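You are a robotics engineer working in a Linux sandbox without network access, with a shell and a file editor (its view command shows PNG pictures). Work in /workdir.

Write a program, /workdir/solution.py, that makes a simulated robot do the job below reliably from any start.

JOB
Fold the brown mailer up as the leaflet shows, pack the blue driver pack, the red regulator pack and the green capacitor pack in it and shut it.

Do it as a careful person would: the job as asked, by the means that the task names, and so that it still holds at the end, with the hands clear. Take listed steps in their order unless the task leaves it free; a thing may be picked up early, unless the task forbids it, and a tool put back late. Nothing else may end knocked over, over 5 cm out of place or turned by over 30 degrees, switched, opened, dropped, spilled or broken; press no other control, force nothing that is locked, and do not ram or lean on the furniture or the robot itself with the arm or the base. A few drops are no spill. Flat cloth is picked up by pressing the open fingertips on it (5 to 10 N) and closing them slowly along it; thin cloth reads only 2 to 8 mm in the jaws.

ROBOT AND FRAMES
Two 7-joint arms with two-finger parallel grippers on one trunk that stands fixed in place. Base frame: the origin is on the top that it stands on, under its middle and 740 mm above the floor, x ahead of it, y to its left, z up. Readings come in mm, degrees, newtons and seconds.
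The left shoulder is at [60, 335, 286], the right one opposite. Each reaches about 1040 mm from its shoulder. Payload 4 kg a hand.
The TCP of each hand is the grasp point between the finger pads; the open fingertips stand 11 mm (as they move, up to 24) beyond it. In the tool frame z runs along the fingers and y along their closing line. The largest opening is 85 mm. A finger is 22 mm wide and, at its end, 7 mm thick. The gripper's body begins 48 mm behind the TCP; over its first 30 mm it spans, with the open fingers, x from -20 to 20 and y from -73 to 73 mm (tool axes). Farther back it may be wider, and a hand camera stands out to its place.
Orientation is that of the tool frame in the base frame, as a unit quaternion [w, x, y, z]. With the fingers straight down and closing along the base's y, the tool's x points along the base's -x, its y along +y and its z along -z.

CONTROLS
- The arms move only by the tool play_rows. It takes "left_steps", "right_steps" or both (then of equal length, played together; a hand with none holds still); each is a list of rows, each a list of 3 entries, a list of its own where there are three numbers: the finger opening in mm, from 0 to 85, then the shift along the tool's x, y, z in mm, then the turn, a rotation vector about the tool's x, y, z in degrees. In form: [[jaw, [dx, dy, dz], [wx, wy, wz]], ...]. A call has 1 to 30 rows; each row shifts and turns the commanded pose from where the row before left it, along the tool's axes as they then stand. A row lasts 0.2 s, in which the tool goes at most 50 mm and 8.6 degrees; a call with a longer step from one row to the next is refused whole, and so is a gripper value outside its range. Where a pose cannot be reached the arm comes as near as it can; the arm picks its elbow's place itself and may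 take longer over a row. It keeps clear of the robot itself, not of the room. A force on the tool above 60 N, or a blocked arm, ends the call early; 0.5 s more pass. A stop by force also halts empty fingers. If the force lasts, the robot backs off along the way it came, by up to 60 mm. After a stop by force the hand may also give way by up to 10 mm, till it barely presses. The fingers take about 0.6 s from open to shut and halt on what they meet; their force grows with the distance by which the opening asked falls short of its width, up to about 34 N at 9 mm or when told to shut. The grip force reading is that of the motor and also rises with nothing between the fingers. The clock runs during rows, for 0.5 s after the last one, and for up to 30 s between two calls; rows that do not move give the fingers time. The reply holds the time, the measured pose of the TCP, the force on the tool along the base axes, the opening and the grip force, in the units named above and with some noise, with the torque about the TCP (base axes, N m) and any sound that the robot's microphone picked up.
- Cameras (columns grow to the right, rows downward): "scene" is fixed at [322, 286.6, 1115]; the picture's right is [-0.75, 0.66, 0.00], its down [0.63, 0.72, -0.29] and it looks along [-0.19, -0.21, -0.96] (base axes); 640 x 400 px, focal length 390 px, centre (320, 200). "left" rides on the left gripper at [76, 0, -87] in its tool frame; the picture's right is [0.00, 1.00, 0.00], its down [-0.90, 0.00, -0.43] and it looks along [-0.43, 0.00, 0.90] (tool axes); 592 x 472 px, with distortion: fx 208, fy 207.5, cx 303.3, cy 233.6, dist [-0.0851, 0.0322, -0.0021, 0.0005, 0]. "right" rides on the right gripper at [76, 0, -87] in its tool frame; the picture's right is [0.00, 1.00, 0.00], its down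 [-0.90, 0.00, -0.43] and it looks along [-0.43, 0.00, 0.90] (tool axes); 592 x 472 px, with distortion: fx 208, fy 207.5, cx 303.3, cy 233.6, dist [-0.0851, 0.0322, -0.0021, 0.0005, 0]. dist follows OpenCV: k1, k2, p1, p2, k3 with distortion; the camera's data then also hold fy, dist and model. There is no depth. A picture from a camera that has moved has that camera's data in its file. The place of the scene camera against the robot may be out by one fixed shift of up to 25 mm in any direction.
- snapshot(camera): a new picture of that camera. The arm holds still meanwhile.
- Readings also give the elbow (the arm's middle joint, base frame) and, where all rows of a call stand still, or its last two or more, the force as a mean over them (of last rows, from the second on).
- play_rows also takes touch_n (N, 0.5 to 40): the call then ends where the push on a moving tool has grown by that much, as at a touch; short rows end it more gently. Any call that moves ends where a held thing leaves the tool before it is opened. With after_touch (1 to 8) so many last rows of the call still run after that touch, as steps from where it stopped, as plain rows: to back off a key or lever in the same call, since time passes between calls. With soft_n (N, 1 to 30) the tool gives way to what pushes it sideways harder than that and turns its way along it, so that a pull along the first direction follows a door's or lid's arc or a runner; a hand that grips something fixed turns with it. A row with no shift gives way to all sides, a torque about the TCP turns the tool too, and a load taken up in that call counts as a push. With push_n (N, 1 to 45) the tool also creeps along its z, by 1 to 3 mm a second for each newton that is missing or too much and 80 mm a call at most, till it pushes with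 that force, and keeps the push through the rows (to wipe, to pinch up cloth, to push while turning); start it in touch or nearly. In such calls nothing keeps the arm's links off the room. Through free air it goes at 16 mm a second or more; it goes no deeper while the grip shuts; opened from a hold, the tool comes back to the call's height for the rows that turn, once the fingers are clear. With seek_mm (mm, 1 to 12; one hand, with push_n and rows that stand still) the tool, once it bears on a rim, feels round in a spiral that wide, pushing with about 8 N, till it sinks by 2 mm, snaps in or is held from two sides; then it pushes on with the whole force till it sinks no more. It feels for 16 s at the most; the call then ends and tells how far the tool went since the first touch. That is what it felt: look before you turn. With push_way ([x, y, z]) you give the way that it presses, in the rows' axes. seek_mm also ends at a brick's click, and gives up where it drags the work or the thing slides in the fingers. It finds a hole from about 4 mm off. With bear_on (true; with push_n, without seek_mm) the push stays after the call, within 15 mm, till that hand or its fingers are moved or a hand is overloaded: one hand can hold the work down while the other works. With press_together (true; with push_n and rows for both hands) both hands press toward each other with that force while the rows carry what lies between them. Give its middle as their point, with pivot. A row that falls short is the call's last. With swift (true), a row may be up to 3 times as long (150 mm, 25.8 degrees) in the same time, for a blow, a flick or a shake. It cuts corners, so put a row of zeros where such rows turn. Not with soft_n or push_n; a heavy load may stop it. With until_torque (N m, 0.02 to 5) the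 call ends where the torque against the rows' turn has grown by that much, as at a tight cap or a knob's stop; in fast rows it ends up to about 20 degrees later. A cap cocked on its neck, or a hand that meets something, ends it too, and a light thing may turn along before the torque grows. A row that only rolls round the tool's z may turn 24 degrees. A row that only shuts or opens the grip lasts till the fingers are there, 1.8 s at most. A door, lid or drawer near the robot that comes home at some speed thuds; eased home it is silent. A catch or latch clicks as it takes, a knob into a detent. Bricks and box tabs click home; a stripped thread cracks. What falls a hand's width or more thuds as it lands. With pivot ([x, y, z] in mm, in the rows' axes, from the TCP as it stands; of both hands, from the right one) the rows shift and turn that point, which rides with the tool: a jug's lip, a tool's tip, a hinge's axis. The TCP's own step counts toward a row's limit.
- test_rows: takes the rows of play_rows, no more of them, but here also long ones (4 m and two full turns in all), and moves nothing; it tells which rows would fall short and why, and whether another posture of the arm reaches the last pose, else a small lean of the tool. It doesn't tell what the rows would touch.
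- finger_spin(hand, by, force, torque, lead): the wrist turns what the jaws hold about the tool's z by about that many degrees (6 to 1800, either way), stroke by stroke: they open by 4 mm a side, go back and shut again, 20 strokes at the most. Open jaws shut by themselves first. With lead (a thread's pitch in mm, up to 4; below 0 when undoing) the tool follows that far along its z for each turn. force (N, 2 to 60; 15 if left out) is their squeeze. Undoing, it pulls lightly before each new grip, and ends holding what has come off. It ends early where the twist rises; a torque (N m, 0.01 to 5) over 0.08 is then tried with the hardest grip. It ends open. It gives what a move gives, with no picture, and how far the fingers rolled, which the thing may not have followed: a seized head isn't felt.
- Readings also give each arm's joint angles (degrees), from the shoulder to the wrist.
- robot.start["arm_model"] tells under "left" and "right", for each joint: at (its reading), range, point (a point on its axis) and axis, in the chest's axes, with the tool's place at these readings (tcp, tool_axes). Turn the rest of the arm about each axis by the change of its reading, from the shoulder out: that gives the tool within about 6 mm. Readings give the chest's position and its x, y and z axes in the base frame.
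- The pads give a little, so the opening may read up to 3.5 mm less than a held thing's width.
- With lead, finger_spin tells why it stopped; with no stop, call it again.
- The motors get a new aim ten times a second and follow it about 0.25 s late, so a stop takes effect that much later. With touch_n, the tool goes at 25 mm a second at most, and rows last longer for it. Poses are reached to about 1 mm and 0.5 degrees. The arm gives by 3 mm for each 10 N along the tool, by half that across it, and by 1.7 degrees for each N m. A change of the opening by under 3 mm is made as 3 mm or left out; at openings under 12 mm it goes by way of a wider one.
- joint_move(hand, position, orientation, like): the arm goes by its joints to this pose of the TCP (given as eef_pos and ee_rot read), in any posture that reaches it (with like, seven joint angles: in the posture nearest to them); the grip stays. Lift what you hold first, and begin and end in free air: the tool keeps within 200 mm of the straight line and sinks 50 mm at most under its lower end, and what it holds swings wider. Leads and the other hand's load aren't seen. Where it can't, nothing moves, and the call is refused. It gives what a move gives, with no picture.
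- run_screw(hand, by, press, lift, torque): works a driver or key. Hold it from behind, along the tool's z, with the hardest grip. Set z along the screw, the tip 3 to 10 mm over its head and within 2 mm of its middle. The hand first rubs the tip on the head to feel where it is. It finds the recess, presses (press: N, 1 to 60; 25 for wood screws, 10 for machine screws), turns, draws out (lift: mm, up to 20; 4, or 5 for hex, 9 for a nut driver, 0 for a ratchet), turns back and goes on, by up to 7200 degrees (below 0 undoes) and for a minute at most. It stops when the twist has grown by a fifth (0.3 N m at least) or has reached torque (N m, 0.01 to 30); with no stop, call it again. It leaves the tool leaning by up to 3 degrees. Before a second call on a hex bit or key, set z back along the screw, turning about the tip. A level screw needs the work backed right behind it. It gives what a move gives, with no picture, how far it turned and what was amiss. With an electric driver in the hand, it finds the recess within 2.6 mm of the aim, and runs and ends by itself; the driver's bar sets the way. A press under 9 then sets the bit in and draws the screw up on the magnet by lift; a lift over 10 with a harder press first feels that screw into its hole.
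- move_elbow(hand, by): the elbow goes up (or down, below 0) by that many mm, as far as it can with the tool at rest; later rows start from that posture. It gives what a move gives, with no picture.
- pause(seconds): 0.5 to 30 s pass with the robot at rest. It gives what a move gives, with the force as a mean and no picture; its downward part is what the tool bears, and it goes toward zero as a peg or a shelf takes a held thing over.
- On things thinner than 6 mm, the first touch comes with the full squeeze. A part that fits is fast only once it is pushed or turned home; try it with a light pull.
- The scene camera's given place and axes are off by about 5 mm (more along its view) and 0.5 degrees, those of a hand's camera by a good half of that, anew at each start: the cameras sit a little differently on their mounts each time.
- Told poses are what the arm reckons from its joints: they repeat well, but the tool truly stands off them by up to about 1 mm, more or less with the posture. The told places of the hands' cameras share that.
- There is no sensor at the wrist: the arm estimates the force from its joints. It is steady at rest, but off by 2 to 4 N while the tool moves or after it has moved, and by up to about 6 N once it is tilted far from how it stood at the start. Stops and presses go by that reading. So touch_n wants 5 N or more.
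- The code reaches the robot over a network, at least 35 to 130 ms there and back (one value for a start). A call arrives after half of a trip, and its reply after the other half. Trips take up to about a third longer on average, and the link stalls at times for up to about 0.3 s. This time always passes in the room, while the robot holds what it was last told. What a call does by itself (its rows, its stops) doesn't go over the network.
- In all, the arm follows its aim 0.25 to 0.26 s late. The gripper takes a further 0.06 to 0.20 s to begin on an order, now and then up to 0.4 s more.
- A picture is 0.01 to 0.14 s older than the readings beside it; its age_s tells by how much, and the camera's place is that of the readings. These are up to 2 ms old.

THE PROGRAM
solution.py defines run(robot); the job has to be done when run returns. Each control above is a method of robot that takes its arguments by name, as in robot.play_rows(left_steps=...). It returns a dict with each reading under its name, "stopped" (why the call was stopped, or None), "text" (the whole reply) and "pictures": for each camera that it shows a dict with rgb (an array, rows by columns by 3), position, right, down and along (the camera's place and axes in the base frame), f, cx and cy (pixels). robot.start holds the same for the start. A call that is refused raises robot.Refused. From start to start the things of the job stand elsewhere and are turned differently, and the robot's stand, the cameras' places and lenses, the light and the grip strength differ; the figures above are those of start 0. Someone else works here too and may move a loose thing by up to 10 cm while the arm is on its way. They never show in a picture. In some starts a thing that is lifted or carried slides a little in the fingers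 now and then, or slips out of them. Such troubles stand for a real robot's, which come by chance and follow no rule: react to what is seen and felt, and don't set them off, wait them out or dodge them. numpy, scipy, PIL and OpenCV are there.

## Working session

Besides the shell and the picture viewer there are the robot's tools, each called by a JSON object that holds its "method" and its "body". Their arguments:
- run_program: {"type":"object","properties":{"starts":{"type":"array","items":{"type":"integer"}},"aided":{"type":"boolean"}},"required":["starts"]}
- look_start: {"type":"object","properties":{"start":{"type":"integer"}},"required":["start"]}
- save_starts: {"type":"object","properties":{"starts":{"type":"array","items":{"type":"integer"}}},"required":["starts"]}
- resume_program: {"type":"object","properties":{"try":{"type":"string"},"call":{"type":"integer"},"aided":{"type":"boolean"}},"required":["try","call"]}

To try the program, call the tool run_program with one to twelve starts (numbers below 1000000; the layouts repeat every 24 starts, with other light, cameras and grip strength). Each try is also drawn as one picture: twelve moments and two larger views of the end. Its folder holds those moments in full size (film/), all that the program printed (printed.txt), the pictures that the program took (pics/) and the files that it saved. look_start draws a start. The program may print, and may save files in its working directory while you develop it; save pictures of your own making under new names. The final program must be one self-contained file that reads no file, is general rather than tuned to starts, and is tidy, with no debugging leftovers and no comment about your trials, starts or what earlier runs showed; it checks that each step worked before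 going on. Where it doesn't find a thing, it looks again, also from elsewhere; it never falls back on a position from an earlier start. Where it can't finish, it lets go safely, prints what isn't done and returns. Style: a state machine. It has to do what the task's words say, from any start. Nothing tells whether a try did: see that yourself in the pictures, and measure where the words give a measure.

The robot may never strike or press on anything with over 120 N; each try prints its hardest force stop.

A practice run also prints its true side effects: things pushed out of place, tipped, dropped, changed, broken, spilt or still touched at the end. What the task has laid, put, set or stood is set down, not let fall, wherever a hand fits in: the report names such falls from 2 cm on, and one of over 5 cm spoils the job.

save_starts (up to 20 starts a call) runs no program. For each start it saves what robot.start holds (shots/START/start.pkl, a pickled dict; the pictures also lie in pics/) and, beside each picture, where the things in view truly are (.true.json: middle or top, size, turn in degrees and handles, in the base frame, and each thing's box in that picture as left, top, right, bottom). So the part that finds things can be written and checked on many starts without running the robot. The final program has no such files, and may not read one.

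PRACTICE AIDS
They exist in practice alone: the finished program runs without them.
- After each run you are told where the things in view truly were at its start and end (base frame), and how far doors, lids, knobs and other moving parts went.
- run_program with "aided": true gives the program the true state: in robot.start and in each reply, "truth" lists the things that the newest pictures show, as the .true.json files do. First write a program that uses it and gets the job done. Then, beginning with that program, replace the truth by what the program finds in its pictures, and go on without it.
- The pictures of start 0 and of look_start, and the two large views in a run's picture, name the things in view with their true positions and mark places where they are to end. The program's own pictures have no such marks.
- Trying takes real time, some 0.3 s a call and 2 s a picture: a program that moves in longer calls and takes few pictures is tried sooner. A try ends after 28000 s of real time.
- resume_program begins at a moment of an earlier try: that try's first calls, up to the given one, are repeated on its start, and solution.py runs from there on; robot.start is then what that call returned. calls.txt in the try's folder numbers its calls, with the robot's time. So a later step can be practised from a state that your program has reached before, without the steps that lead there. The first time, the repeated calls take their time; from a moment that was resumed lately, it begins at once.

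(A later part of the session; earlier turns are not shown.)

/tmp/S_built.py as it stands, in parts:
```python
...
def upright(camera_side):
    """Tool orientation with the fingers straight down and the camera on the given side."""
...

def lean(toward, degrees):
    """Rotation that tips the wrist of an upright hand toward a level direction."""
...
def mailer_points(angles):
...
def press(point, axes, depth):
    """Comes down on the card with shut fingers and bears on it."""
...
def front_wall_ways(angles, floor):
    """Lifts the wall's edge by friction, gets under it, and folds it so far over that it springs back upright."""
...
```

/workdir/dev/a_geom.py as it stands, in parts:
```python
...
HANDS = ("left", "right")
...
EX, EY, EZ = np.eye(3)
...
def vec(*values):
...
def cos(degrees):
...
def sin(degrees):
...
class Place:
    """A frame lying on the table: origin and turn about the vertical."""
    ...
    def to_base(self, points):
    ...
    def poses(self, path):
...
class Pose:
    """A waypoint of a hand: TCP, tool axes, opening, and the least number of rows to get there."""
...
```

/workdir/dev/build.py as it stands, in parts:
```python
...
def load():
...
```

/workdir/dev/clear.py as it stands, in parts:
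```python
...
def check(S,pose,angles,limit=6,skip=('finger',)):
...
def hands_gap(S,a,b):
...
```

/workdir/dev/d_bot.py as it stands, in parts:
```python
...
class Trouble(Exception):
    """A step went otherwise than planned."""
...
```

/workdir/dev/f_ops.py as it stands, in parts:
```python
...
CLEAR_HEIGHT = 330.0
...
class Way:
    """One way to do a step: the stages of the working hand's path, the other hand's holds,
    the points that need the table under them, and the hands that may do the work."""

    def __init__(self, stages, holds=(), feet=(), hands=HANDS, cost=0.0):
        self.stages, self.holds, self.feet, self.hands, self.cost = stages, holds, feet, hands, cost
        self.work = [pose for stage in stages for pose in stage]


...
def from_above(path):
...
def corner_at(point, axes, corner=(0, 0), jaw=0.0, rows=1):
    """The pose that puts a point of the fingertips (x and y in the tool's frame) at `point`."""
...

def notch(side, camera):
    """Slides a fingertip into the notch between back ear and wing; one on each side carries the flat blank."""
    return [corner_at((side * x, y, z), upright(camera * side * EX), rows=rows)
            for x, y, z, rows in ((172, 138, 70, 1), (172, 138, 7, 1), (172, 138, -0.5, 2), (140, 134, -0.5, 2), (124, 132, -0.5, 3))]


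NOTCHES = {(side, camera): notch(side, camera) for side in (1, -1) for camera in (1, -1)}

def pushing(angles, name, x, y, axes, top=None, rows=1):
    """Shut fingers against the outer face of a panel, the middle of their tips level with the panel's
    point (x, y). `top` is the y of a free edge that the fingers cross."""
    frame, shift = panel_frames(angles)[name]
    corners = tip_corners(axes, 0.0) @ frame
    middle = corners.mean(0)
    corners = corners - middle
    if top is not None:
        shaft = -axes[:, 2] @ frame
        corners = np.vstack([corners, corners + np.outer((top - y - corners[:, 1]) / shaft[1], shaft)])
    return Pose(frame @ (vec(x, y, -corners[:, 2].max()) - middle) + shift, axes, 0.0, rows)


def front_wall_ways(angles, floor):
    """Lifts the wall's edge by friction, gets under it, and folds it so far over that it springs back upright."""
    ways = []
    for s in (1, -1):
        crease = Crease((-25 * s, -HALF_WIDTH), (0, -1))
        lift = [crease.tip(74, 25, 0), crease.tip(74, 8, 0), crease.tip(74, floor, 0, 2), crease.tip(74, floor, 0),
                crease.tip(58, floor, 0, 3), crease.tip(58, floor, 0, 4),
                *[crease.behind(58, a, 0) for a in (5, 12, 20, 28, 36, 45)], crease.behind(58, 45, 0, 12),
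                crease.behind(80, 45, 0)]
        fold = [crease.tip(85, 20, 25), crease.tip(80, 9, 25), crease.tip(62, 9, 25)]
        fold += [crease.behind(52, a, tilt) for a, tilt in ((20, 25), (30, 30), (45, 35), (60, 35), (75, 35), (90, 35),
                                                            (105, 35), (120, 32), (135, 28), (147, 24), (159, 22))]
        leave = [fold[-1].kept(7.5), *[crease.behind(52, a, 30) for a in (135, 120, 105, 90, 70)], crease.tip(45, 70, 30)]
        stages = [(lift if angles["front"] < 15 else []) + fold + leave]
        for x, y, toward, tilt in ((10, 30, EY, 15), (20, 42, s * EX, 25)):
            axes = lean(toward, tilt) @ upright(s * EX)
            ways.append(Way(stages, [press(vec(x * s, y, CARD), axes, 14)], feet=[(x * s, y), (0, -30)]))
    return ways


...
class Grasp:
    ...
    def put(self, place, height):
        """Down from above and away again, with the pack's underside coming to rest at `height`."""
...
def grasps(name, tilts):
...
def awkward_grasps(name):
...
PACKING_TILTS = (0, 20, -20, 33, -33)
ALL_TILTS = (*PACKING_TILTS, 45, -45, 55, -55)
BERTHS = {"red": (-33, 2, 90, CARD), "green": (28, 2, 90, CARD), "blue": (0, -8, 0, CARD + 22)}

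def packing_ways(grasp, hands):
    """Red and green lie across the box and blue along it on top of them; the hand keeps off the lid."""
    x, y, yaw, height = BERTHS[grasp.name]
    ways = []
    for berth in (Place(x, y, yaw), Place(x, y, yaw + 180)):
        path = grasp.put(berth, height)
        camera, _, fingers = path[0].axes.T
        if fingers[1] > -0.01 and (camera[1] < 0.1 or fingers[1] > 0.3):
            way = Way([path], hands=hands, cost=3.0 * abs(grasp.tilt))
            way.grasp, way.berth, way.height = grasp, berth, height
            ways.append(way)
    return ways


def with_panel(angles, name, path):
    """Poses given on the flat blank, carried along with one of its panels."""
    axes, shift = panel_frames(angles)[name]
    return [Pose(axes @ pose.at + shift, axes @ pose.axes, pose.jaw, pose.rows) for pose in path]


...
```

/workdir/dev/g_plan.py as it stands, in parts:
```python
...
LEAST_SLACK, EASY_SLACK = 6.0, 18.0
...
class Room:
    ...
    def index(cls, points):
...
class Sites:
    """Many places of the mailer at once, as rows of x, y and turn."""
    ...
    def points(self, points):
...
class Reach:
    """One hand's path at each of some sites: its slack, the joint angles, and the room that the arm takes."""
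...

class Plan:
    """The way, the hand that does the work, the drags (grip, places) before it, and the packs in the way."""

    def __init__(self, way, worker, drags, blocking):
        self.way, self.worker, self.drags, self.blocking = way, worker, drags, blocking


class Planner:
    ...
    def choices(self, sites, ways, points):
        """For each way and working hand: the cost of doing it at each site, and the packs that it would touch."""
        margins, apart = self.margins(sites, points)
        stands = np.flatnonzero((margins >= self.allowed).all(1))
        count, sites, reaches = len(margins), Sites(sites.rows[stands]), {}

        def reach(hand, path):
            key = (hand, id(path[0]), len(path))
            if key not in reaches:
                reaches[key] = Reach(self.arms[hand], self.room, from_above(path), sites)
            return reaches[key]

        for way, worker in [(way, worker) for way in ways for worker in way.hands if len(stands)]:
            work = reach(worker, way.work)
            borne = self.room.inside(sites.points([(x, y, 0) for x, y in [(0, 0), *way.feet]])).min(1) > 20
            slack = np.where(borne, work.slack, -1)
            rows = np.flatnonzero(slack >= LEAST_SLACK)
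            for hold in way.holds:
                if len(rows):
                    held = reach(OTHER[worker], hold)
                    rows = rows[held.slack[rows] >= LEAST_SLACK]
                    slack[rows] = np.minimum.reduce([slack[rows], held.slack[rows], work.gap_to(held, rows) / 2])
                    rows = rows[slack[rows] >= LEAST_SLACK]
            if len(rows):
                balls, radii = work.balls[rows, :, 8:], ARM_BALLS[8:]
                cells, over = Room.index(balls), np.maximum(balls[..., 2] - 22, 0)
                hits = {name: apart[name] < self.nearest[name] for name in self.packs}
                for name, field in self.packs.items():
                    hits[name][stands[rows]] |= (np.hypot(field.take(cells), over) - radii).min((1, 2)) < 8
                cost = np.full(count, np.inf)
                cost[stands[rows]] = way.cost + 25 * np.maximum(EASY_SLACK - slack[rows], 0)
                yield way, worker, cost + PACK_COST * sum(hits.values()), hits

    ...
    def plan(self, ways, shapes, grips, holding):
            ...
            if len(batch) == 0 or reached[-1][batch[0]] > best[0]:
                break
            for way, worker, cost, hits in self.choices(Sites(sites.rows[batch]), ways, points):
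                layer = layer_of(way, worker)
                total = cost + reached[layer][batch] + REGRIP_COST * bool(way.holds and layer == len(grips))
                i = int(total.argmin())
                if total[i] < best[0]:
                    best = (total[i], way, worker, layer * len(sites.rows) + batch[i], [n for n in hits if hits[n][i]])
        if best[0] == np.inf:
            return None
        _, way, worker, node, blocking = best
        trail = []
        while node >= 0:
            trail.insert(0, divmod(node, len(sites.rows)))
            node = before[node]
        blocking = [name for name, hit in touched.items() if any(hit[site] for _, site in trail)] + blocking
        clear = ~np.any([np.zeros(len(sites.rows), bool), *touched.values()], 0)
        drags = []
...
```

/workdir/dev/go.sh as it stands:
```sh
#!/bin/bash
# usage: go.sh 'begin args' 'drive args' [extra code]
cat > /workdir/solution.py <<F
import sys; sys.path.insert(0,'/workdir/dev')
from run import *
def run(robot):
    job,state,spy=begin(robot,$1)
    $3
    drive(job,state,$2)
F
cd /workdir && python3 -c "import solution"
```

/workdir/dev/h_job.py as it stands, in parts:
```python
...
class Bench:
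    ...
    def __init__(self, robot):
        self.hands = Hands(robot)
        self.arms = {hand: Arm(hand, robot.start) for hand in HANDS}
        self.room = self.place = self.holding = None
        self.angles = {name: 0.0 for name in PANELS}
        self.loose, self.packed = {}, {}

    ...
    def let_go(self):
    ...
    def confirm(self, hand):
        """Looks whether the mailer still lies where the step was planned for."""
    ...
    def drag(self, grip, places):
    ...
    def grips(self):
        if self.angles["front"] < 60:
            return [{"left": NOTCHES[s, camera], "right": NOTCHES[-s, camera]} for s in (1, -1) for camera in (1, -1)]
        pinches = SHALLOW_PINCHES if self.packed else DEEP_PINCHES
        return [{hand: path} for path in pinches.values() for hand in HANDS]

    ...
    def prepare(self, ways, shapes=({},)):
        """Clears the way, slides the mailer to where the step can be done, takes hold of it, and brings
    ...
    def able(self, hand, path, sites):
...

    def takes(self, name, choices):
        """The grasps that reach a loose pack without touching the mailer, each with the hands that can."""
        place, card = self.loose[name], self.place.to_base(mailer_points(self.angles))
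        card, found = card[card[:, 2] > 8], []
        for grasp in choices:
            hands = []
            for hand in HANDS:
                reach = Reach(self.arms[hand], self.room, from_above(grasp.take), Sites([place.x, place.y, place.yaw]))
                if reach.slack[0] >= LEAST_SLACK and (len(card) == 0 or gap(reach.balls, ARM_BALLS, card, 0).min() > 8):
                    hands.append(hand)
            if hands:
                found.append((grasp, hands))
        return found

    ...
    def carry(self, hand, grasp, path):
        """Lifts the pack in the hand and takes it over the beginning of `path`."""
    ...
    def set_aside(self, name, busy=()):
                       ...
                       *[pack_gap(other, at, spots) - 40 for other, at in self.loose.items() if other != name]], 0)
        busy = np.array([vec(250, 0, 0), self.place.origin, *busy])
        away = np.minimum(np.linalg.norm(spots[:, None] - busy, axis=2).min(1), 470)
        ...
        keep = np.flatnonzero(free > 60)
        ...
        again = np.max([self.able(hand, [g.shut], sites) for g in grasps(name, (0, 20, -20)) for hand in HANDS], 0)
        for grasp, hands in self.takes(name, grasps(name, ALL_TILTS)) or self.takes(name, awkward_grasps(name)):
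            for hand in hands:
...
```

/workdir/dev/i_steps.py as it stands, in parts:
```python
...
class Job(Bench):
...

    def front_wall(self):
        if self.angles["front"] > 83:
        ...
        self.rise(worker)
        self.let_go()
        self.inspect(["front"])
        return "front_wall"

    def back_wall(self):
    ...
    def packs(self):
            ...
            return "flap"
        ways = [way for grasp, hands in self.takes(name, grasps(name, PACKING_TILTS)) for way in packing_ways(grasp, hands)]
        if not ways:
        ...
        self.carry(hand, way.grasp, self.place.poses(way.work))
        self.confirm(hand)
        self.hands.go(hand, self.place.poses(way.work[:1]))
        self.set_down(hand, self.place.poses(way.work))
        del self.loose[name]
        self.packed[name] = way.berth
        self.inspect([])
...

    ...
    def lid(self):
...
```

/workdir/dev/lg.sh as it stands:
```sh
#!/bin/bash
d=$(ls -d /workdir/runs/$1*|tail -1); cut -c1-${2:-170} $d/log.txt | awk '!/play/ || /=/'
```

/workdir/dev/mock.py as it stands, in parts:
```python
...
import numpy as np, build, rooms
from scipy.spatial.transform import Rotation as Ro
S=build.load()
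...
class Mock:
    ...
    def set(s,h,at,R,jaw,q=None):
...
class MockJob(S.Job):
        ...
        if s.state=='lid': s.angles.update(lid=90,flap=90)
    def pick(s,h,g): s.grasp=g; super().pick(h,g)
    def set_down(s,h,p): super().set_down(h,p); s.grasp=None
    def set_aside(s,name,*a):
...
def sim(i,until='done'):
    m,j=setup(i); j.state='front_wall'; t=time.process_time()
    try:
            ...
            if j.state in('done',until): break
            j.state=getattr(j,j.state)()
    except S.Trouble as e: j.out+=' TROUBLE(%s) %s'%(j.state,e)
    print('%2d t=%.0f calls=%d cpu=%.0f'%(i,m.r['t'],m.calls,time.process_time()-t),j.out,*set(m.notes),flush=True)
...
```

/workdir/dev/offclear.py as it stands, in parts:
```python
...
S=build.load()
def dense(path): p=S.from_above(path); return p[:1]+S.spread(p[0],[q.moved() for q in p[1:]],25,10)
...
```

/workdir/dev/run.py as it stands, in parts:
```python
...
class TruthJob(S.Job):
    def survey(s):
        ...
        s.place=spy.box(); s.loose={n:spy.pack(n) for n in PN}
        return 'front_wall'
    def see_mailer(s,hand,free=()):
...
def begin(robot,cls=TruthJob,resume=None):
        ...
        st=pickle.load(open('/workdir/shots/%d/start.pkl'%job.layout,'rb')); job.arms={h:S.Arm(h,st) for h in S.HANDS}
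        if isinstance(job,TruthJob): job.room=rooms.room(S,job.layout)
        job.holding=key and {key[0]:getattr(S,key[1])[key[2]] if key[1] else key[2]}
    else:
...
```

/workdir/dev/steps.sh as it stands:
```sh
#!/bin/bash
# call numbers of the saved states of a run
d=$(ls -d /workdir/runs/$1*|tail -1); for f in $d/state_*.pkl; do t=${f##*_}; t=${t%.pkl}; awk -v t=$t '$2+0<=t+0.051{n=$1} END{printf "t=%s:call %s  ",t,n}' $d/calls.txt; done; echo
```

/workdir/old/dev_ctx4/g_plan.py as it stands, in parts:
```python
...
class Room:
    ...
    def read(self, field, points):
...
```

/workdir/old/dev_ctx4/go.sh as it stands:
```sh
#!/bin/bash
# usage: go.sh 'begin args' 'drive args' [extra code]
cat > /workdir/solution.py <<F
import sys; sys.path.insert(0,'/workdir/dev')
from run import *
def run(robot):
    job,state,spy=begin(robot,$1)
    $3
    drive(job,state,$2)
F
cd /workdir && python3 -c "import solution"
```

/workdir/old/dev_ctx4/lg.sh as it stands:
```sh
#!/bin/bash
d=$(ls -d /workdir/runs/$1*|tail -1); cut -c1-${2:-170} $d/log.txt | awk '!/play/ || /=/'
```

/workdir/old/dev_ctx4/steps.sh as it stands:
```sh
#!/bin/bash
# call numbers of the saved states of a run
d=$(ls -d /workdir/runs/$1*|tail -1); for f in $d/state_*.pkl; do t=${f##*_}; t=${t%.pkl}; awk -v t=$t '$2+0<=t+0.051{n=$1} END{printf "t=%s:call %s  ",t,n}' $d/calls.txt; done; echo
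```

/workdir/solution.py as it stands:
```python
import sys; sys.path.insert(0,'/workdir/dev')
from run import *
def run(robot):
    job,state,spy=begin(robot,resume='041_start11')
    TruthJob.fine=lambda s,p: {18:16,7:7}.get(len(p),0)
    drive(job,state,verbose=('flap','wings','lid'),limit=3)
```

```bash
cd /workdir && cat > tmp/c4.py <<'E'
import sys; sys.path.insert(0,'/workdir/dev')
from offclear import *
ang={k:0.0 for k in S.PANELS}
W=dense(S.front_wall_ways(ang,-1)[0].work)
for x,y,az,tilt in ((10,30,90,15),(20,42,0,25),(20,42,0,12),(20,42,45,15),(10,42,90,0),(10,42,90,8),(40,42,0,0),(40,42,0,15),(-25,42,180,15),(40,30,0,15)):
    row=[]
    for cam in (0,90,180,270):
        axes=S.lean(S.vec(S.cos(az),S.sin(az),0),tilt)@S.upright((S.cos(cam),S.sin(cam)))
        h=S.press(S.vec(x,y,3),axes,0)[-1]
        g=min(clear.hands_gap(S,p,h) for p in W[::2]); c=min([int(v.split()[-1]) for F in(90,120,140,152) for v in clear.check(S,h,{'front':F},30) if 'front' in v]+[30])
        row.append((round(g),c))
    print(x,y,az,tilt,row)
E
python3 tmp/c4.py
```

```text
10 30 90 15 [(6, 25), (14, 23), (6, 25), (-11, 23)]
20 42 0 25 [(12, 12), (22, 22), (12, 12), (3, 22)]
20 42 0 12 [(8, 17), (17, 25), (8, 17), (-15, 25)]
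20 42 45 15 [(27, 30), (30, 30), (27, 30), (3, 30)]
10 42 90 0 [(4, 19), (-6, 28), (4, 19), (-25, 28)]
10 42 90 8 [(3, 28), (12, 30), (3, 28), (-13, 30)]
40 42 0 0 [(6, 19), (14, 28), (6, 19), (-15, 28)]
40 42 0 15 [(14, 16), (23, 24), (14, 16), (4, 24)]
-25 42 180 15 [(3, 16), (-6, 24), (3, 16), (-21, 24)]
40 30 0 15 [(6, 8), (13, 15), (6, 8), (4, 15)]
```

```bash
cd /workdir && python3 - <<'E'
p='dev/f_ops.py'; s=open(p).read()
s=s.replace('''        for x, y, toward, tilt in ((10, 30, EY, 15), (20, 42, s * EX, 25)):
            axes = lean(toward, tilt) @ upright(s * EX)
            ways.append(Way(stages, [press(vec(x * s, y, CARD), axes, 14)], feet=[(x * s, y), (0, -30)]))
''','''        for toward, tilt, camera in ((45, 15, 0), (45, 15, 90), (45, 15, 180), (0, 25, 0), (0, 25, 90), (0, 13, 90)):
            axes = lean(vec(s * cos(toward), sin(toward), 0), tilt) @ upright((s * cos(camera), sin(camera)))
            ways.append(Way(stages, [press(vec(20 * s, 42, CARD), axes, 14)], feet=[(20 * s, 42), (0, -30)]))
''')
a=s.index("def notch("); b=s.index("def pushing(")
s=s[:a]+'''def cages():
    """Pairs of paths that each slide a fingertip into a nook of the flat blank, so that the two carry it."""
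    nooks = {"wing": ((172, 138), (124, 132)), "flap": ((125, 275), (95, 246.5)), "ear": ((188, -94), (162, -68.5))}

    def slide(name, side, camera):
        start, end = (vec(side * x, y, 0) for x, y in nooks[name])
        return [corner_at(point + z * EZ, upright(camera * EX), rows=rows)
                for point, z, rows in ((start, 70, 1), (start, 7, 1), (start, -0.5, 2), (end, -0.5, 6))]

    slides = {key: slide(*key) for key in product(nooks, (1, -1), (1, -1))}
    return [(slides[a], slides[b]) for a in slides for b in slides if a[1] != b[1] and "wing" in (a[0], b[0])]


CAGES = cages()


'''+s[b:]
s=s.replace('''    """One way to do a step: the stages of the working hand's path, the other hand's holds,
    the points that need the table under them, and the hands that may do the work."""

    def __init__(self, stages, holds=(), feet=(), hands=HANDS, cost=0.0):
        self.stages, self.holds, self.feet, self.hands, self.cost = stages, holds, feet, hands, cost
''','''    """One way to do a step: the stages of the working hand's path, the other hand's holds, the points
    that need the table under them, and the take of a pack that the mailer has to leave room for."""

    def __init__(self, stages, holds=(), feet=(), take=None):
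        self.stages, self.holds, self.feet, self.take = stages, holds, feet, take
''')
a=s.index("def packing_ways("); b=s.index("def with_panel(")
s=s[:a]+'''def packing_ways(take):
    """Red and green lie across the box and blue along it on top of them; the hand keeps off the lid."""
    x, y, yaw, height = BERTHS[take.grasp.name]
    ways = []
    for berth in (Place(x, y, yaw), Place(x, y, yaw + 180)):
        path = take.grasp.put(berth, height)
        camera, _, fingers = path[0].axes.T
        if fingers[1] > -0.01 and (camera[1] < 0.1 or fingers[1] > 0.3):
            ways.append(Way([path], take=take))
    return ways


'''+s[b:]
open(p,'w').write(s)

p='dev/g_plan.py'; s=open(p).read()
s=s.replace('''class Plan:
''','''class Take:
    """A grasp of a loose pack by one hand, with a map of the distance to the room that the hand needs for it."""

    def __init__(self, grasp, hand, reach):
        self.grasp, self.hand = grasp, hand
        self.cost = 3 * (abs(grasp.tilt) + abs(grasp.skew)) + 25 * max(EASY_SLACK - reach.slack[0], 0)
        self.balls = reach.balls[0]

    def room_left(self, points):
        """Least distance from the hand to each set of the mailer's points."""
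        near = (self.balls[:, :, 2] - ARM_BALLS < points[..., 2].max()) & (np.arange(len(self.balls)) % 2 == 0)[:, None]
        near[self.balls[:, -1, 2].argmin()] = True
        balls, radii = self.balls[near], np.broadcast_to(ARM_BALLS, near.shape)[near]
        apart, _ = cKDTree(np.column_stack([balls, np.sqrt(55 ** 2 - radii ** 2)])).query(
            np.concatenate([points, 0 * points[..., :1]], -1), distance_upper_bound=80)
        return apart.min(-1) - 55


class Plan:
''')
s=s.replace("for way in ways for worker in way.hands if len(stands)]:","for way in ways for worker in ([way.take.hand] if way.take else HANDS)]:")
s=s.replace('''        count, sites, reaches = len(margins), Sites(sites.rows[stands]), {}
''','''        if len(stands) == 0:
            return
        count, sites, reaches = len(margins), Sites(sites.rows[stands]), {}
''')
s=s.replace('''            for hold in way.holds:
                if len(rows):''','''            if way.take and len(rows):
                rows = rows[way.take.room_left(sites.points(points[points[:, 2] > 8])[rows]) > 6]
            for hold in way.holds:
                if len(rows):''')
s=s.replace("cost[stands[rows]] = way.cost + 25","cost[stands[rows]] = (way.take.cost if way.take else 0) + 25")
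open(p,'w').write(s)
p='dev/a_geom.py'; s=open(p).read()
s=s.replace("from scipy.spatial.transform","from scipy.spatial import cKDTree\nfrom scipy.spatial.transform")
open(p,'w').write(s)

p='dev/h_job.py'; s=open(p).read()
s=s.replace('''            return [{"left": NOTCHES[s, camera], "right": NOTCHES[-s, camera]} for s in (1, -1) for camera in (1, -1)]
''','''            here = Sites([self.place.x, self.place.y, self.place.yaw])
            return [dict(zip(HANDS, cage)) for cage in CAGES
                    if all(self.able(hand, path[-1:], here)[0] >= LEAST_SLACK for hand, path in zip(HANDS, cage))]
''')
a=s.index("    def takes("); b=s.index("    def pick(")
s=s[:a]+'''    def takes(self, choices):
        """Those of the grasps that a hand can reach."""
        place = self.loose[choices[0].name]
        reaches = [(grasp, hand, Reach(self.arms[hand], self.room, from_above(grasp.take), Sites([place.x, place.y, place.yaw])))
                   for grasp in choices for hand in HANDS]
        return [Take(grasp, hand, reach) for grasp, hand, reach in reaches if reach.slack[0] >= LEAST_SLACK]

    def unhindered(self, takes):
        """Those of the takes that keep clear of the mailer, which is slid away first if there are none."""
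        for _ in range(2):
            card = self.place.to_base(mailer_points(self.angles))
            clear = [take for take in takes if card[:, 2].max() < 9 or take.room_left(card[card[:, 2] > 8]) > 3]
            if clear or not takes:
                return clear
            plan = self.plan([Way([[Pose(vec(0, 0, CLEAR_HEIGHT), upright(EX), 0)]], take=take) for take in takes[:6]])
            for grip, places in plan.drags if plan else []:
                self.drag(grip, places)
            self.let_go()
        return []

'''+s[b:]
a=s.index("        for grasp, hands in self.takes(name, grasps(name, ALL_TILTS))"); b=s.index("        if best[0] == np.inf:\n            raise Trouble(f\"the {name} pack cannot")
s=s[:a]+'''        for take in takes:
            slack = np.minimum(self.able(take.hand, [take.grasp.shut], sites), again)
            total = np.where(slack >= LEAST_SLACK + 2, cost[keep] + take.cost / 3, np.inf)
            if total.min() < best[0]:
                best = (total.min(), take.hand, take.grasp, Place(*sites.rows[total.argmin()]))
'''+s[b:]
s=s.replace('''        self.let_go()
        place = self.loose[name]
        rows''','''        self.let_go()
        place = self.loose[name]
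        takes = self.unhindered(self.takes(grasps(name, ALL_TILTS)) or self.takes(awkward_grasps(name)))
        rows''')
open(p,'w').write(s)

p='dev/i_steps.py'; s=open(p).read()
a=s.index("        ways = [way for grasp, hands"); b=s.index("        self.confirm(hand)\n        self.hands.go(hand, self.place.poses(way.work[:1]))")
s=s[:a]+'''        ways = [way for take in self.takes(grasps(name, PACKING_TILTS)) for way in packing_ways(take)]
        if not ways:
            self.set_aside(name)
            return "packs"
        way, hand = self.prepare(ways)
        self.pick(hand, way.take.grasp)
        self.carry(hand, way.take.grasp, self.place.poses(way.work))
'''+s[b:]
s=s.replace("self.packed[name] = way.berth","self.packed.add(name)")
s=s.replace('''    def front_wall(self):''','''    def make_room(self):
        """Packs that lie close to the robot's posts are fetched while the blank is still flat."""
        name = next((name for name in self.loose if not self.takes(grasps(name, PACKING_TILTS))), None)
        if name is None:
            return "front_wall"
        self.set_aside(name)
        return "make_room"

    def front_wall(self):''')
open(p,'w').write(s)
p='dev/h_job.py'; s=open(p).read()
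s=s.replace("self.loose, self.packed = {}, {}","self.loose, self.packed = {}, set()")
open(p,'w').write(s)
p='dev/mock.py'; s=open(p).read()
s=s.replace("j.state='front_wall'; t=","j.state='make_room'; t=").replace("            j.state=getattr(j,j.state)()","            j.state=getattr(j,j.state)()\n            if len(j.out)>330: break")
open(p,'w').write(s)
p='dev/run.py'; s=open(p).read()
s=s.replace("return 'front_wall'","return 'make_room'").replace("        if isinstance(job,TruthJob)","        job.packed=set(job.packed)\n        if isinstance(job,TruthJob)")
open(p,'w').write(s)
E
time python3 dev/mock.py 0 1 2 4 8 10 14 22
```

```text
 1 t=0 calls=0 cpu=1  TROUBLE(make_room) the blue pack cannot be moved
 2 t=63 calls=21 cpu=3 J[b>30,480][g>210,480] TROUBLE(front_wall) no place was found where the arms can do this
 4 t=24 calls=12 cpu=2 J[g>30,570] TROUBLE(front_wall) no place was found where the arms can do this
 0 t=672 calls=196 cpu=10 [g>210,-330] fr:l11 ba:l1*1(201,98,-34) ea:l0*1(201,98,34)H[b>150,600] ea:r1*1(201,-102,138) si:r1*1(221,-102,131) si:l1*1(241,78,71) pa:l0 pa:r2 pa:l0H fl:l5*1(221,118,64) wi:l5 wi:l4*1(201,118,11) li:l3*1(221,-102,-4)
 8 t=695 calls=201 cpu=14 J[b>0,540] fr:r6 ba:l1*1(237,60,-32) ea:l0*1(257,80,20) ea:l0*3(277,300,-115) si:l0 si:l1*2(257,160,50) pa:l0H pa:l6 pa:l5H fl:l3*1(257,120,65) wi:l3 wi:l10*2(197,140,28) li:r1*2(217,140,-168)
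10 t=643 calls=187 cpu=13 [b>210,-390]J[g>240,540] fr:l5 ba:l1*1(260,21,-16) ea:l0*1(260,81,22) ea:r0*1(280,-79,112) si:r0 si:l1*1(300,-39,82) pa:l1 pa:l4H pa:r4 fl:r16*1(280,-79,112) wi:r4 wi:l3*1(280,61,67) li:r1*1(200,121,-173)
22 t=715 calls=207 cpu=11 [b>30,-540][g>210,-540] fr:r2 ba:r5*1(216,-113,-149) ea:r1*1(216,-113,144) ea:l0*1(216,67,24) si:l1*1(216,107,46) si:r1*1(256,307,98) pa:l0*1(256,-33,98)H pa:r2 pa:r7 fl:r15*1(236,-133,114) wi:r3 wi:l3*1(216,107,54) li:r1*1(216,127,-172)
14 t=613 calls=181 cpu=17 J[g>90,-480] fr:l3 ba:l1*1(324,-44,-11) ea:r1*1(324,-44,-41) ea:r0*1(324,-44,109) si:r0 si:l0*1(324,-44,86) pa:l0J pa:r1 pa:r2 fl:r15*1(344,-44,109) wi:r3 wi:l3*1(344,-44,64) li:r0*1(324,16,176)
real	0m37.327s
user	1m7.314s
sys	0m2.474s
```

```bash
cd /workdir && python3 - <<'E'
import glob,json,cv2,numpy as np
for i in (1,2,4):
    for f in glob.glob(f'shots/{i}/pics/*.true.json'):
        for t in json.load(open(f))['things']:
            if t['name']=='leaflet': print(i,t)
ims=[[cv2.resize(cv2.imread(glob.glob(f'shots/{i}/pics/*{c}.png')[0]),(480,340)) for c in('scene','left','right')] for i in (1,2,4)]
cv2.imwrite('tmp/a.png',np.vstack([np.hstack(r) for r in ims]))
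E
```

```text
1 {'name': 'leaflet', 'centre': [475.0, 315.0, 133.0], 'size': [420.0, 193.0, 265.0], 'yaw': -79.0, 'tilt': 0, 'foot_top_z': [0.0, 265.0], 'box': [145, 0, 339, 118]}
1 {'name': 'leaflet', 'centre': [475.0, 315.0, 133.0], 'size': [420.0, 193.0, 265.0], 'yaw': -79.0, 'tilt': 0, 'foot_top_z': [0.0, 265.0], 'box': [431, 131, 721, 391]}
1 {'name': 'leaflet', 'centre': [475.0, 315.0, 133.0], 'size': [420.0, 193.0, 265.0], 'yaw': -79.0, 'tilt': 0, 'foot_top_z': [0.0, 265.0], 'box': [239, 122, 720, 385]}
2 {'name': 'leaflet', 'centre': [428.0, 330.0, 133.0], 'size': [420.0, 193.0, 265.0], 'yaw': -85.0, 'tilt': 0, 'foot_top_z': [0.0, 265.0], 'box': [89, 83, 291, 217]}
2 {'name': 'leaflet', 'centre': [428.0, 330.0, 133.0], 'size': [420.0, 193.0, 265.0], 'yaw': -85.0, 'tilt': 0, 'foot_top_z': [0.0, 265.0], 'box': [394, 76, 722, 283]}
2 {'name': 'leaflet', 'centre': [428.0, 330.0, 133.0], 'size': [420.0, 193.0, 265.0], 'yaw': -85.0, 'tilt': 0, 'foot_top_z': [0.0, 265.0], 'box': [-148, -19, 757, 271]}
4 {'name': 'leaflet', 'centre': [482.0, -428.0, 133.0], 'size': [420.0, 193.0, 265.0], 'yaw': -90.0, 'tilt': 0, 'foot_top_z': [0.0, 265.0], 'box': [375, 0, 488, 60]}
4 {'name': 'leaflet', 'centre': [512.0, 729.0, 133.0], 'size': [420.0, 193.0, 265.0], 'yaw': -93.0, 'tilt': 0, 'foot_top_z': [0.0, 265.0], 'box': [0, 60, 263, 311]}
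4 {'name': 'leaflet', 'centre': [482.0, -428.0, 133.0], 'size': [420.0, 193.0, 265.0], 'yaw': -90.0, 'tilt': 0, 'foot_top_z': [0.0, 265.0], 'box': [-113, 85, 491, 390]}
4 {'name': 'leaflet', 'centre': [512.0, 729.0, 133.0], 'size': [420.0, 193.0, 265.0], 'yaw': -93.0, 'tilt': 0, 'foot_top_z': [0.0, 265.0]}
4 {'name': 'leaflet', 'centre': [482.0, -428.0, 133.0], 'size': [420.0, 193.0, 265.0], 'yaw': -90.0, 'tilt': 0, 'foot_top_z': [0.0, 265.0]}
4 {'name': 'leaflet', 'centre': [512.0, 729.0, 133.0], 'size': [420.0, 193.0, 265.0], 'yaw': -93.0, 'tilt': 0, 'foot_top_z': [0.0, 265.0], 'box': [223, 152, 726, 406]}
```

View /workdir/tmp/a.png

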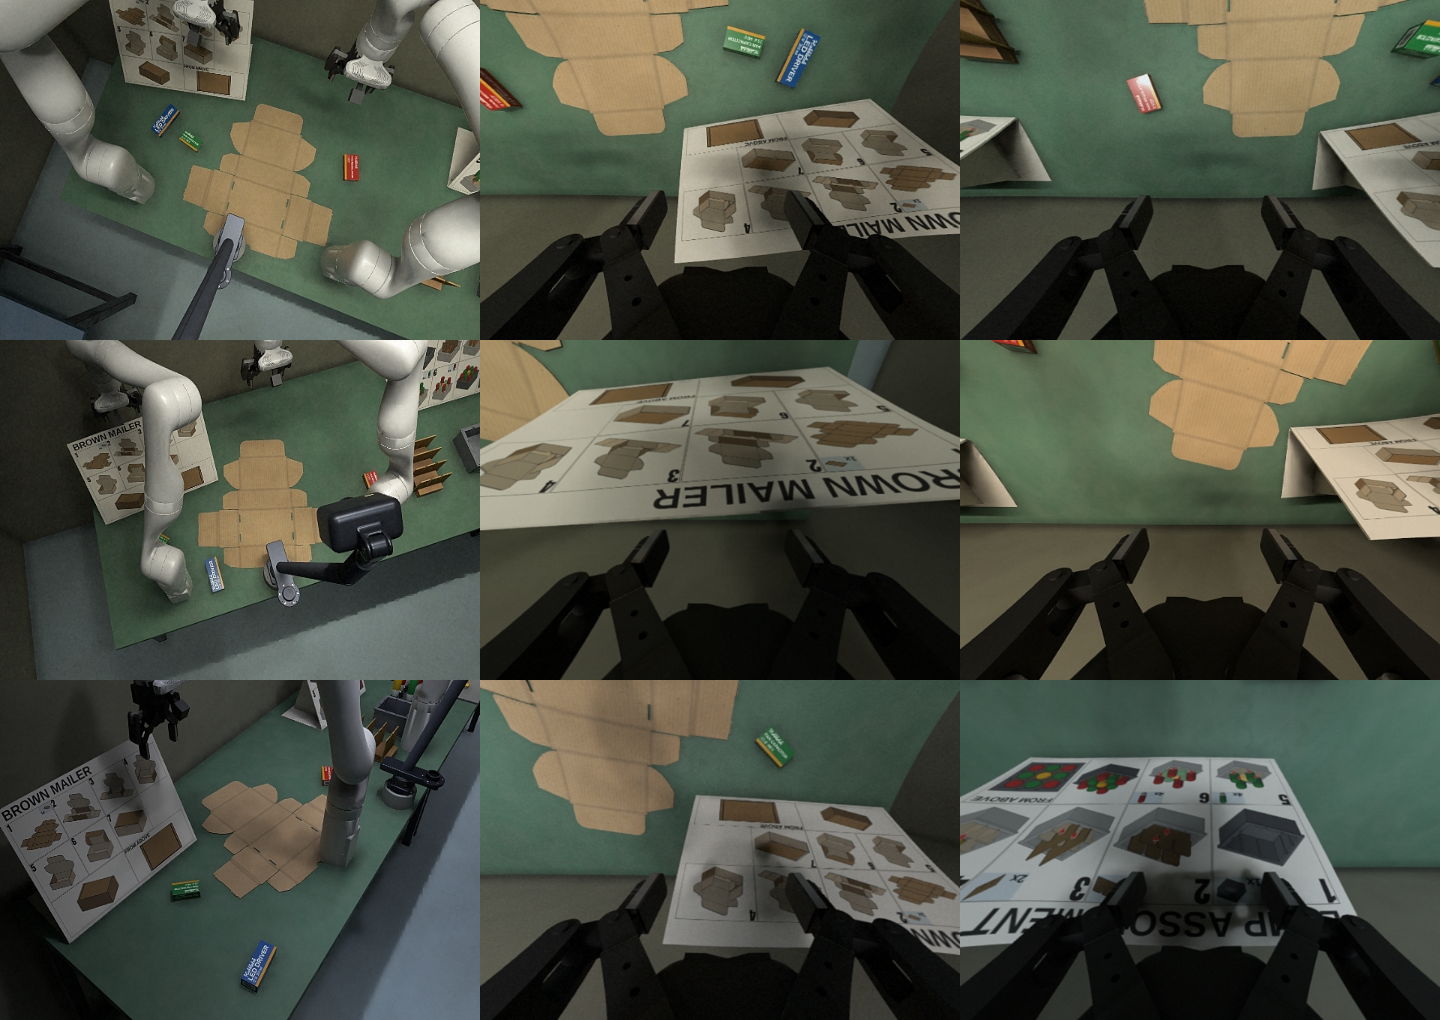

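```bash
cd /workdir && dev/go.sh "resume='042_start11'" "verbose='all',limit=1" "TruthJob.fine=lambda s,p: {7:3}.get(len(p),0)"
```

```text
(no output)
```

{"method": "resume_program", "body": {"try": "042_start11", "call": 271, "aided": true}}

```text
start 11: the program ran to its end; ended at 854 s after 23 calls; force stops 0; side effects: none; picture: runs/043_start11/film.png
truly, at the start (base frame, mm): brown mailer middle [339.0, -232.0, 2.0], turned 74.0 degrees; blue driver pack middle [101.0, -596.0, 11.0], turned -9.0 degrees; brown mailer inside top [335.0, -231.0, 3.0], turned 74.0 degrees; red regulator pack middle [211.0, 110.0, 11.0], turned -47.0 degrees; green capacitor pack middle [168.0, -468.0, 11.0], turned 17.0 degrees; brown mailer right front ear middle [459.0, -139.0, 2.0], turned to -0.0 degrees (shut 90.0, open 0.0); brown mailer left front ear middle [394.0, -373.0, 2.0], turned to -0.0 degrees (shut 90.0, open 0.0); brown mailer left inner wall middle [284.0, -429.0, 2.0], turned to 0.0 degrees (shut 90.0, open 0.0); brown mailer right inner wall middle [394.0, -34.0, 2.0], turned to 0.0 degrees (shut 90.0, open 0.0); brown mailer right wall top middle [384.0, -69.0, 2.0], turned to 0.0 degrees (shut 90.0, open 0.0); brown mailer left wall top middle [294.0, -394.0, 2.0], turned to 0.0 degrees (shut 90.0, open 0.0); brown mailer right outer wall middle [374.0, -104.0, 2.0], turned to -0.0 degrees (shut 90.0, open 0.0); brown mailer left outer wall middle [304.0, -359.0, 2.0], turned to -0.0 degrees (shut 90.0, open 0.0); brown mailer front wall middle [428.0, -256.0, 2.0], turned to 0.0 degrees (shut 90.0, open 0.0); brown mailer left back ear middle [219.0, -324.0, 2.0], turned to 0.0 degrees (shut 90.0, open 0.0); brown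 mailer right back ear middle [284.0, -90.0, 2.0], turned to 0.0 degrees (shut 90.0, open 0.0)
truly, at the end (base frame, mm): brown mailer right wall top middle [276.0, -164.0, 69.0], turned to 82.1 degrees (shut 90.0, open 0.0); brown mailer lid middle [368.0, -186.0, 66.0], turned to 91.2 degrees (shut 90.0, open 0.0); brown mailer left wall top middle [461.0, -207.0, 69.0], turned to 81.2 degrees (shut 90.0, open 0.0); brown mailer right lid wing middle [284.0, -167.0, 41.0], turned to 90.4 degrees (shut 90.0, open 0.0); brown mailer right inner wall middle [279.0, -165.0, 36.0], turned to 97.3 degrees (shut 90.0, open 0.0); brown mailer right outer wall middle [273.0, -164.0, 35.0], turned to 89.6 degrees (shut 90.0, open 0.0); brown mailer front wall middle [382.0, -128.0, 35.0], turned to 89.2 degrees (shut 90.0, open 0.0); brown mailer tuck flap middle [381.0, -131.0, 34.0], turned to 88.5 degrees (shut 90.0, open 0.0); brown mailer left lid wing middle [453.0, -206.0, 41.0], turned to 89.7 degrees (shut 90.0, open 0.0); brown mailer left inner wall middle [458.0, -206.0, 37.0], turned to 98.1 degrees (shut 90.0, open 0.0); brown mailer back wall middle [355.0, -243.0, 35.0], turned to 91.1 degrees (shut 90.0, open 0.0); brown mailer left outer wall middle [465.0, -208.0, 35.0], turned to 89.7 degrees (shut 90.0, open 0.0)
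truly, parts that move: brown mailer right front ear turns from 90 (shut) to 0 (open) degrees: -0 at the start, -0 to 90 on the way, 90 at the end; brown mailer left front ear turns from 90 (shut) to 0 (open) degrees: -0 at the start, -0 to 89.5 on the way, 89.5 at the end; brown mailer left inner wall turns from 90 (shut) to 0 (open) degrees: 0 at the start, 0 to 98.8 on the way, 98.1 at the end; brown mailer right inner wall turns from 90 (shut) to 0 (open) degrees: 0 at the start, 0 to 97.9 on the way, 97.3 at the end; brown mailer right wall top turns from 90 (shut) to 0 (open) degrees: 0 at the start, 0 to 82.1 on the way, 82.1 at the end; brown mailer left wall top turns from 90 (shut) to 0 (open) degrees: 0 at the start, 0 to 81.2 on the way, 81.2 at the end; brown mailer right outer wall turns from 90 (shut) to 0 (open) degrees: -0 at the start, -0 to 90.4 on the way, 89.6 at the end; brown mailer left outer wall turns from 90 (shut) to 0 (open) degrees: -0 at the start, -0 to 89.7 on the way, 89.7 at the end
```

```bash
cd /workdir; dev/lg.sh 043 200; dev/steps.sh 043; cat runs/043*/printed.txt | tail
```

```text
resume /workdir/runs/042_start11/state_0785.0.pkl 785.0
785.0 == lid  |368,-207,2 y69 t0| F=89 B=90 L=-13 T=66 fe-=90 be-=90 o-=90 t-=81 i-=98 w-=90 fe+=90 be+=90 o+=90 t+=82 i+=98 w+=90 tab[90.2  1.6] tab[-90.3   1.7]
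   plan 3s: ('way 0 by right', [(['right'], '(368.0, -187.0, 166.5 deg)')], [])
814.4 play L[109 -12 86] F[1 -4 19] g58 |368,-186,2 y167 t0| o+=90 tab[90.2  1.4]
828.3 play L[109 -12 86] F[2 -4 20] g58 R[-0 -14 171] F[-2 2 0] g85 |368,-186,2 y167 t0| B=91 L=27
831.3 play L[109 -12 85] F[2 -4 20] g58 R[-0 -32 138] F[2 -2 3] g46 |368,-185,2 y167 t0| L=48 T=101
832.5 play L[109 -12 85] F[2 -4 20] g58 R[-0 -35 130] F[-2 -4 4] g44 |368,-185,2 y167 t0| L=51 T=107
833.7 play L[109 -12 85] F[2 -4 20] g58 R[0 -41 120] F[2 -3 6] g44 |368,-185,2 y167 t0| L=57 T=108
834.9 play L[109 -12 85] F[2 -4 20] g58 R[0 -47 108] F[1 -3 6] g45 |368,-185,2 y167 t0| L=64
838.5 play L[109 -12 85] F[2 -4 20] g58 R[0 -45 88] F[0 -2 6] g44 |368,-186,2 y167 t0| L=91 T=88
846.1 paus L[109 -12 85] F[2 -4 20] g58 R[0 -45 88] F[-0 -2 6] g44 |369,-186,2 y167 t0| 
   stopped 852: stopped in row 7 (left hand): the held thing left the tool; the commanded pose is now the measured one
851.9 play L[137 -14 153] F[1 -1 -2] g55 |369,-186,2 y167 t0| o+=90 tab[90.4  1.5]
   >>854 left hand out of reach, approached as far as the arm can: row 5 (row 5: the arm would meet the other arm; short by 11.0 mm and 2.0 degrees)
853.6 == lid  |369,-186,2 y167 t0| F=89 B=91 L=91 T=88 fe-=90 be-=90 o-=90 t-=81 i-=98 w-=90 fe+=90 be+=90 o+=90 t+=82 i+=97 w+=90 tab[90.4  1.5] tab[-90.3   1.6]
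853.6 == end done  |369,-186,2 y167 t0| F=89 B=91 L=91 T=88 fe-=90 be-=90 o-=90 t-=81 i-=98 w-=90 fe+=90 be+=90 o+=90 t+=82 i+=97 w+=90 tab[90.4  1.5] tab[-90.3   1.6]
t=0785.0:call 271  t=0853.6:call 292  
```

View /workdir/runs/043_start11/film.png

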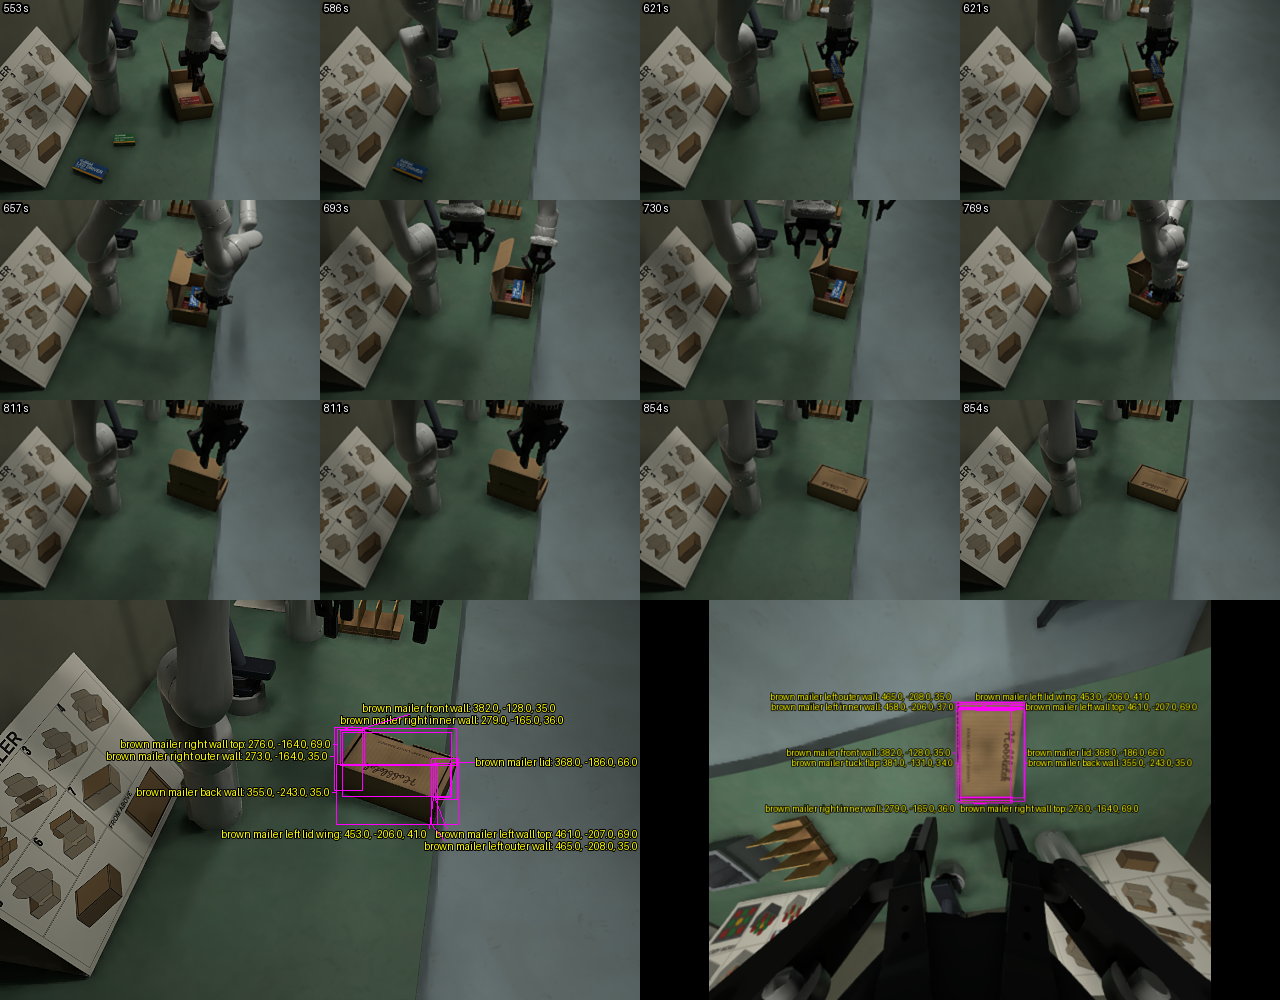

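```bash
cd /workdir && ls runs/03[5-9]*/pic_* runs/04*/pic_* | wc -l && python3 - <<'E'
import glob,pickle,cv2,numpy as np
fs=[f for r in ('037','038','041','042','043') for f in sorted(glob.glob(f'runs/{r}*/pic_*'))]
print([f[5:8]+f[20:-4] for f in fs])
E
```

```text
116
['037_0017.3_left', '037_0028.6_right', '037_0057.5_left', '037_0057.5_right', '037_0060.7_left', '037_0067.3_right', '037_0097.2_left', '037_0097.2_right', '038_0118.2_right', '038_0132.0_left', '038_0184.7_left', '038_0184.7_right', '038_0207.3_right', '038_0228.2_left', '038_0235.2_right', '038_0263.2_left', '038_0263.2_right', '038_0295.3_right', '038_0308.6_left', '038_0338.6_left', '038_0338.6_right', '041_0359.1_left', '041_0384.1_right', '041_0413.9_left', '041_0413.9_right', '041_0413.9_scene', '041_0453.4_right', '041_0480.2_left', '041_0494.3_right', '041_0523.0_left', '041_0523.0_right', '041_0523.0_scene', '041_0536.7_right', '041_0545.8_right', '041_0554.2_left', '041_0554.2_right', '041_0576.2_right', '042_0564.9_right', '042_0588.5_right', '042_0597.8_left', '042_0597.8_right', '042_0609.4_right', '042_0621.8_right', '042_0630.0_left', '042_0630.0_right', '042_0635.9_right', '042_0646.0_left', '042_0668.7_left', '042_0668.7_right', '042_0668.7_scene', '042_0680.6_left', '042_0693.2_right', '042_0722.7_left', '042_0722.7_right', '042_0722.7_scene', '042_0742.2_right', '042_0755.3_left', '042_0785.0_left', '042_0785.0_right', '042_0785.0_scene', '042_0812.5_left', '042_0824.9_right', '043_0810.6_left', '043_0823.1_right', '043_0853.6_left', '043_0853.6_right']
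```

```bash
cd /workdir && cat > dev/sheet.py <<'E'
import glob,pickle,cv2,numpy as np,sys
def load(tag):
    r,t,c=tag.split('_'); return pickle.load(open(glob.glob(f'/workdir/runs/{r}_*/pic_{t}_{c}.pkl')[0],'rb'))
def sheet(ims,cols,out='/workdir/tmp/a.png'):
    h=max(i.shape[0] for i in ims); w=max(i.shape[1] for i in ims)
    ims=[np.pad(i,((0,h-i.shape[0]),(0,w-i.shape[1]),(0,0))) for i in ims]; ims+=[0*ims[0]]*(-len(ims)%cols)
    cv2.imwrite(out,np.vstack([np.hstack(ims[i:i+cols]) for i in range(0,len(ims),cols)])[:,:,::-1])
E
python3 - <<'E'
import sys; sys.path.insert(0,'/workdir/dev')
from sheet import *
tags=['037_0028.6_right','037_0097.2_right','038_0184.7_left','038_0184.7_right','038_0263.2_right','038_0338.6_left','041_0413.9_right','042_0630.0_right','042_0785.0_left']
sheet([cv2.resize(load(t)['pic']['rgb'][20:330,110:500],None,fx=1.25,fy=1.25,interpolation=cv2.INTER_CUBIC) for t in tags],3)
E
```

```text
(no output)
```

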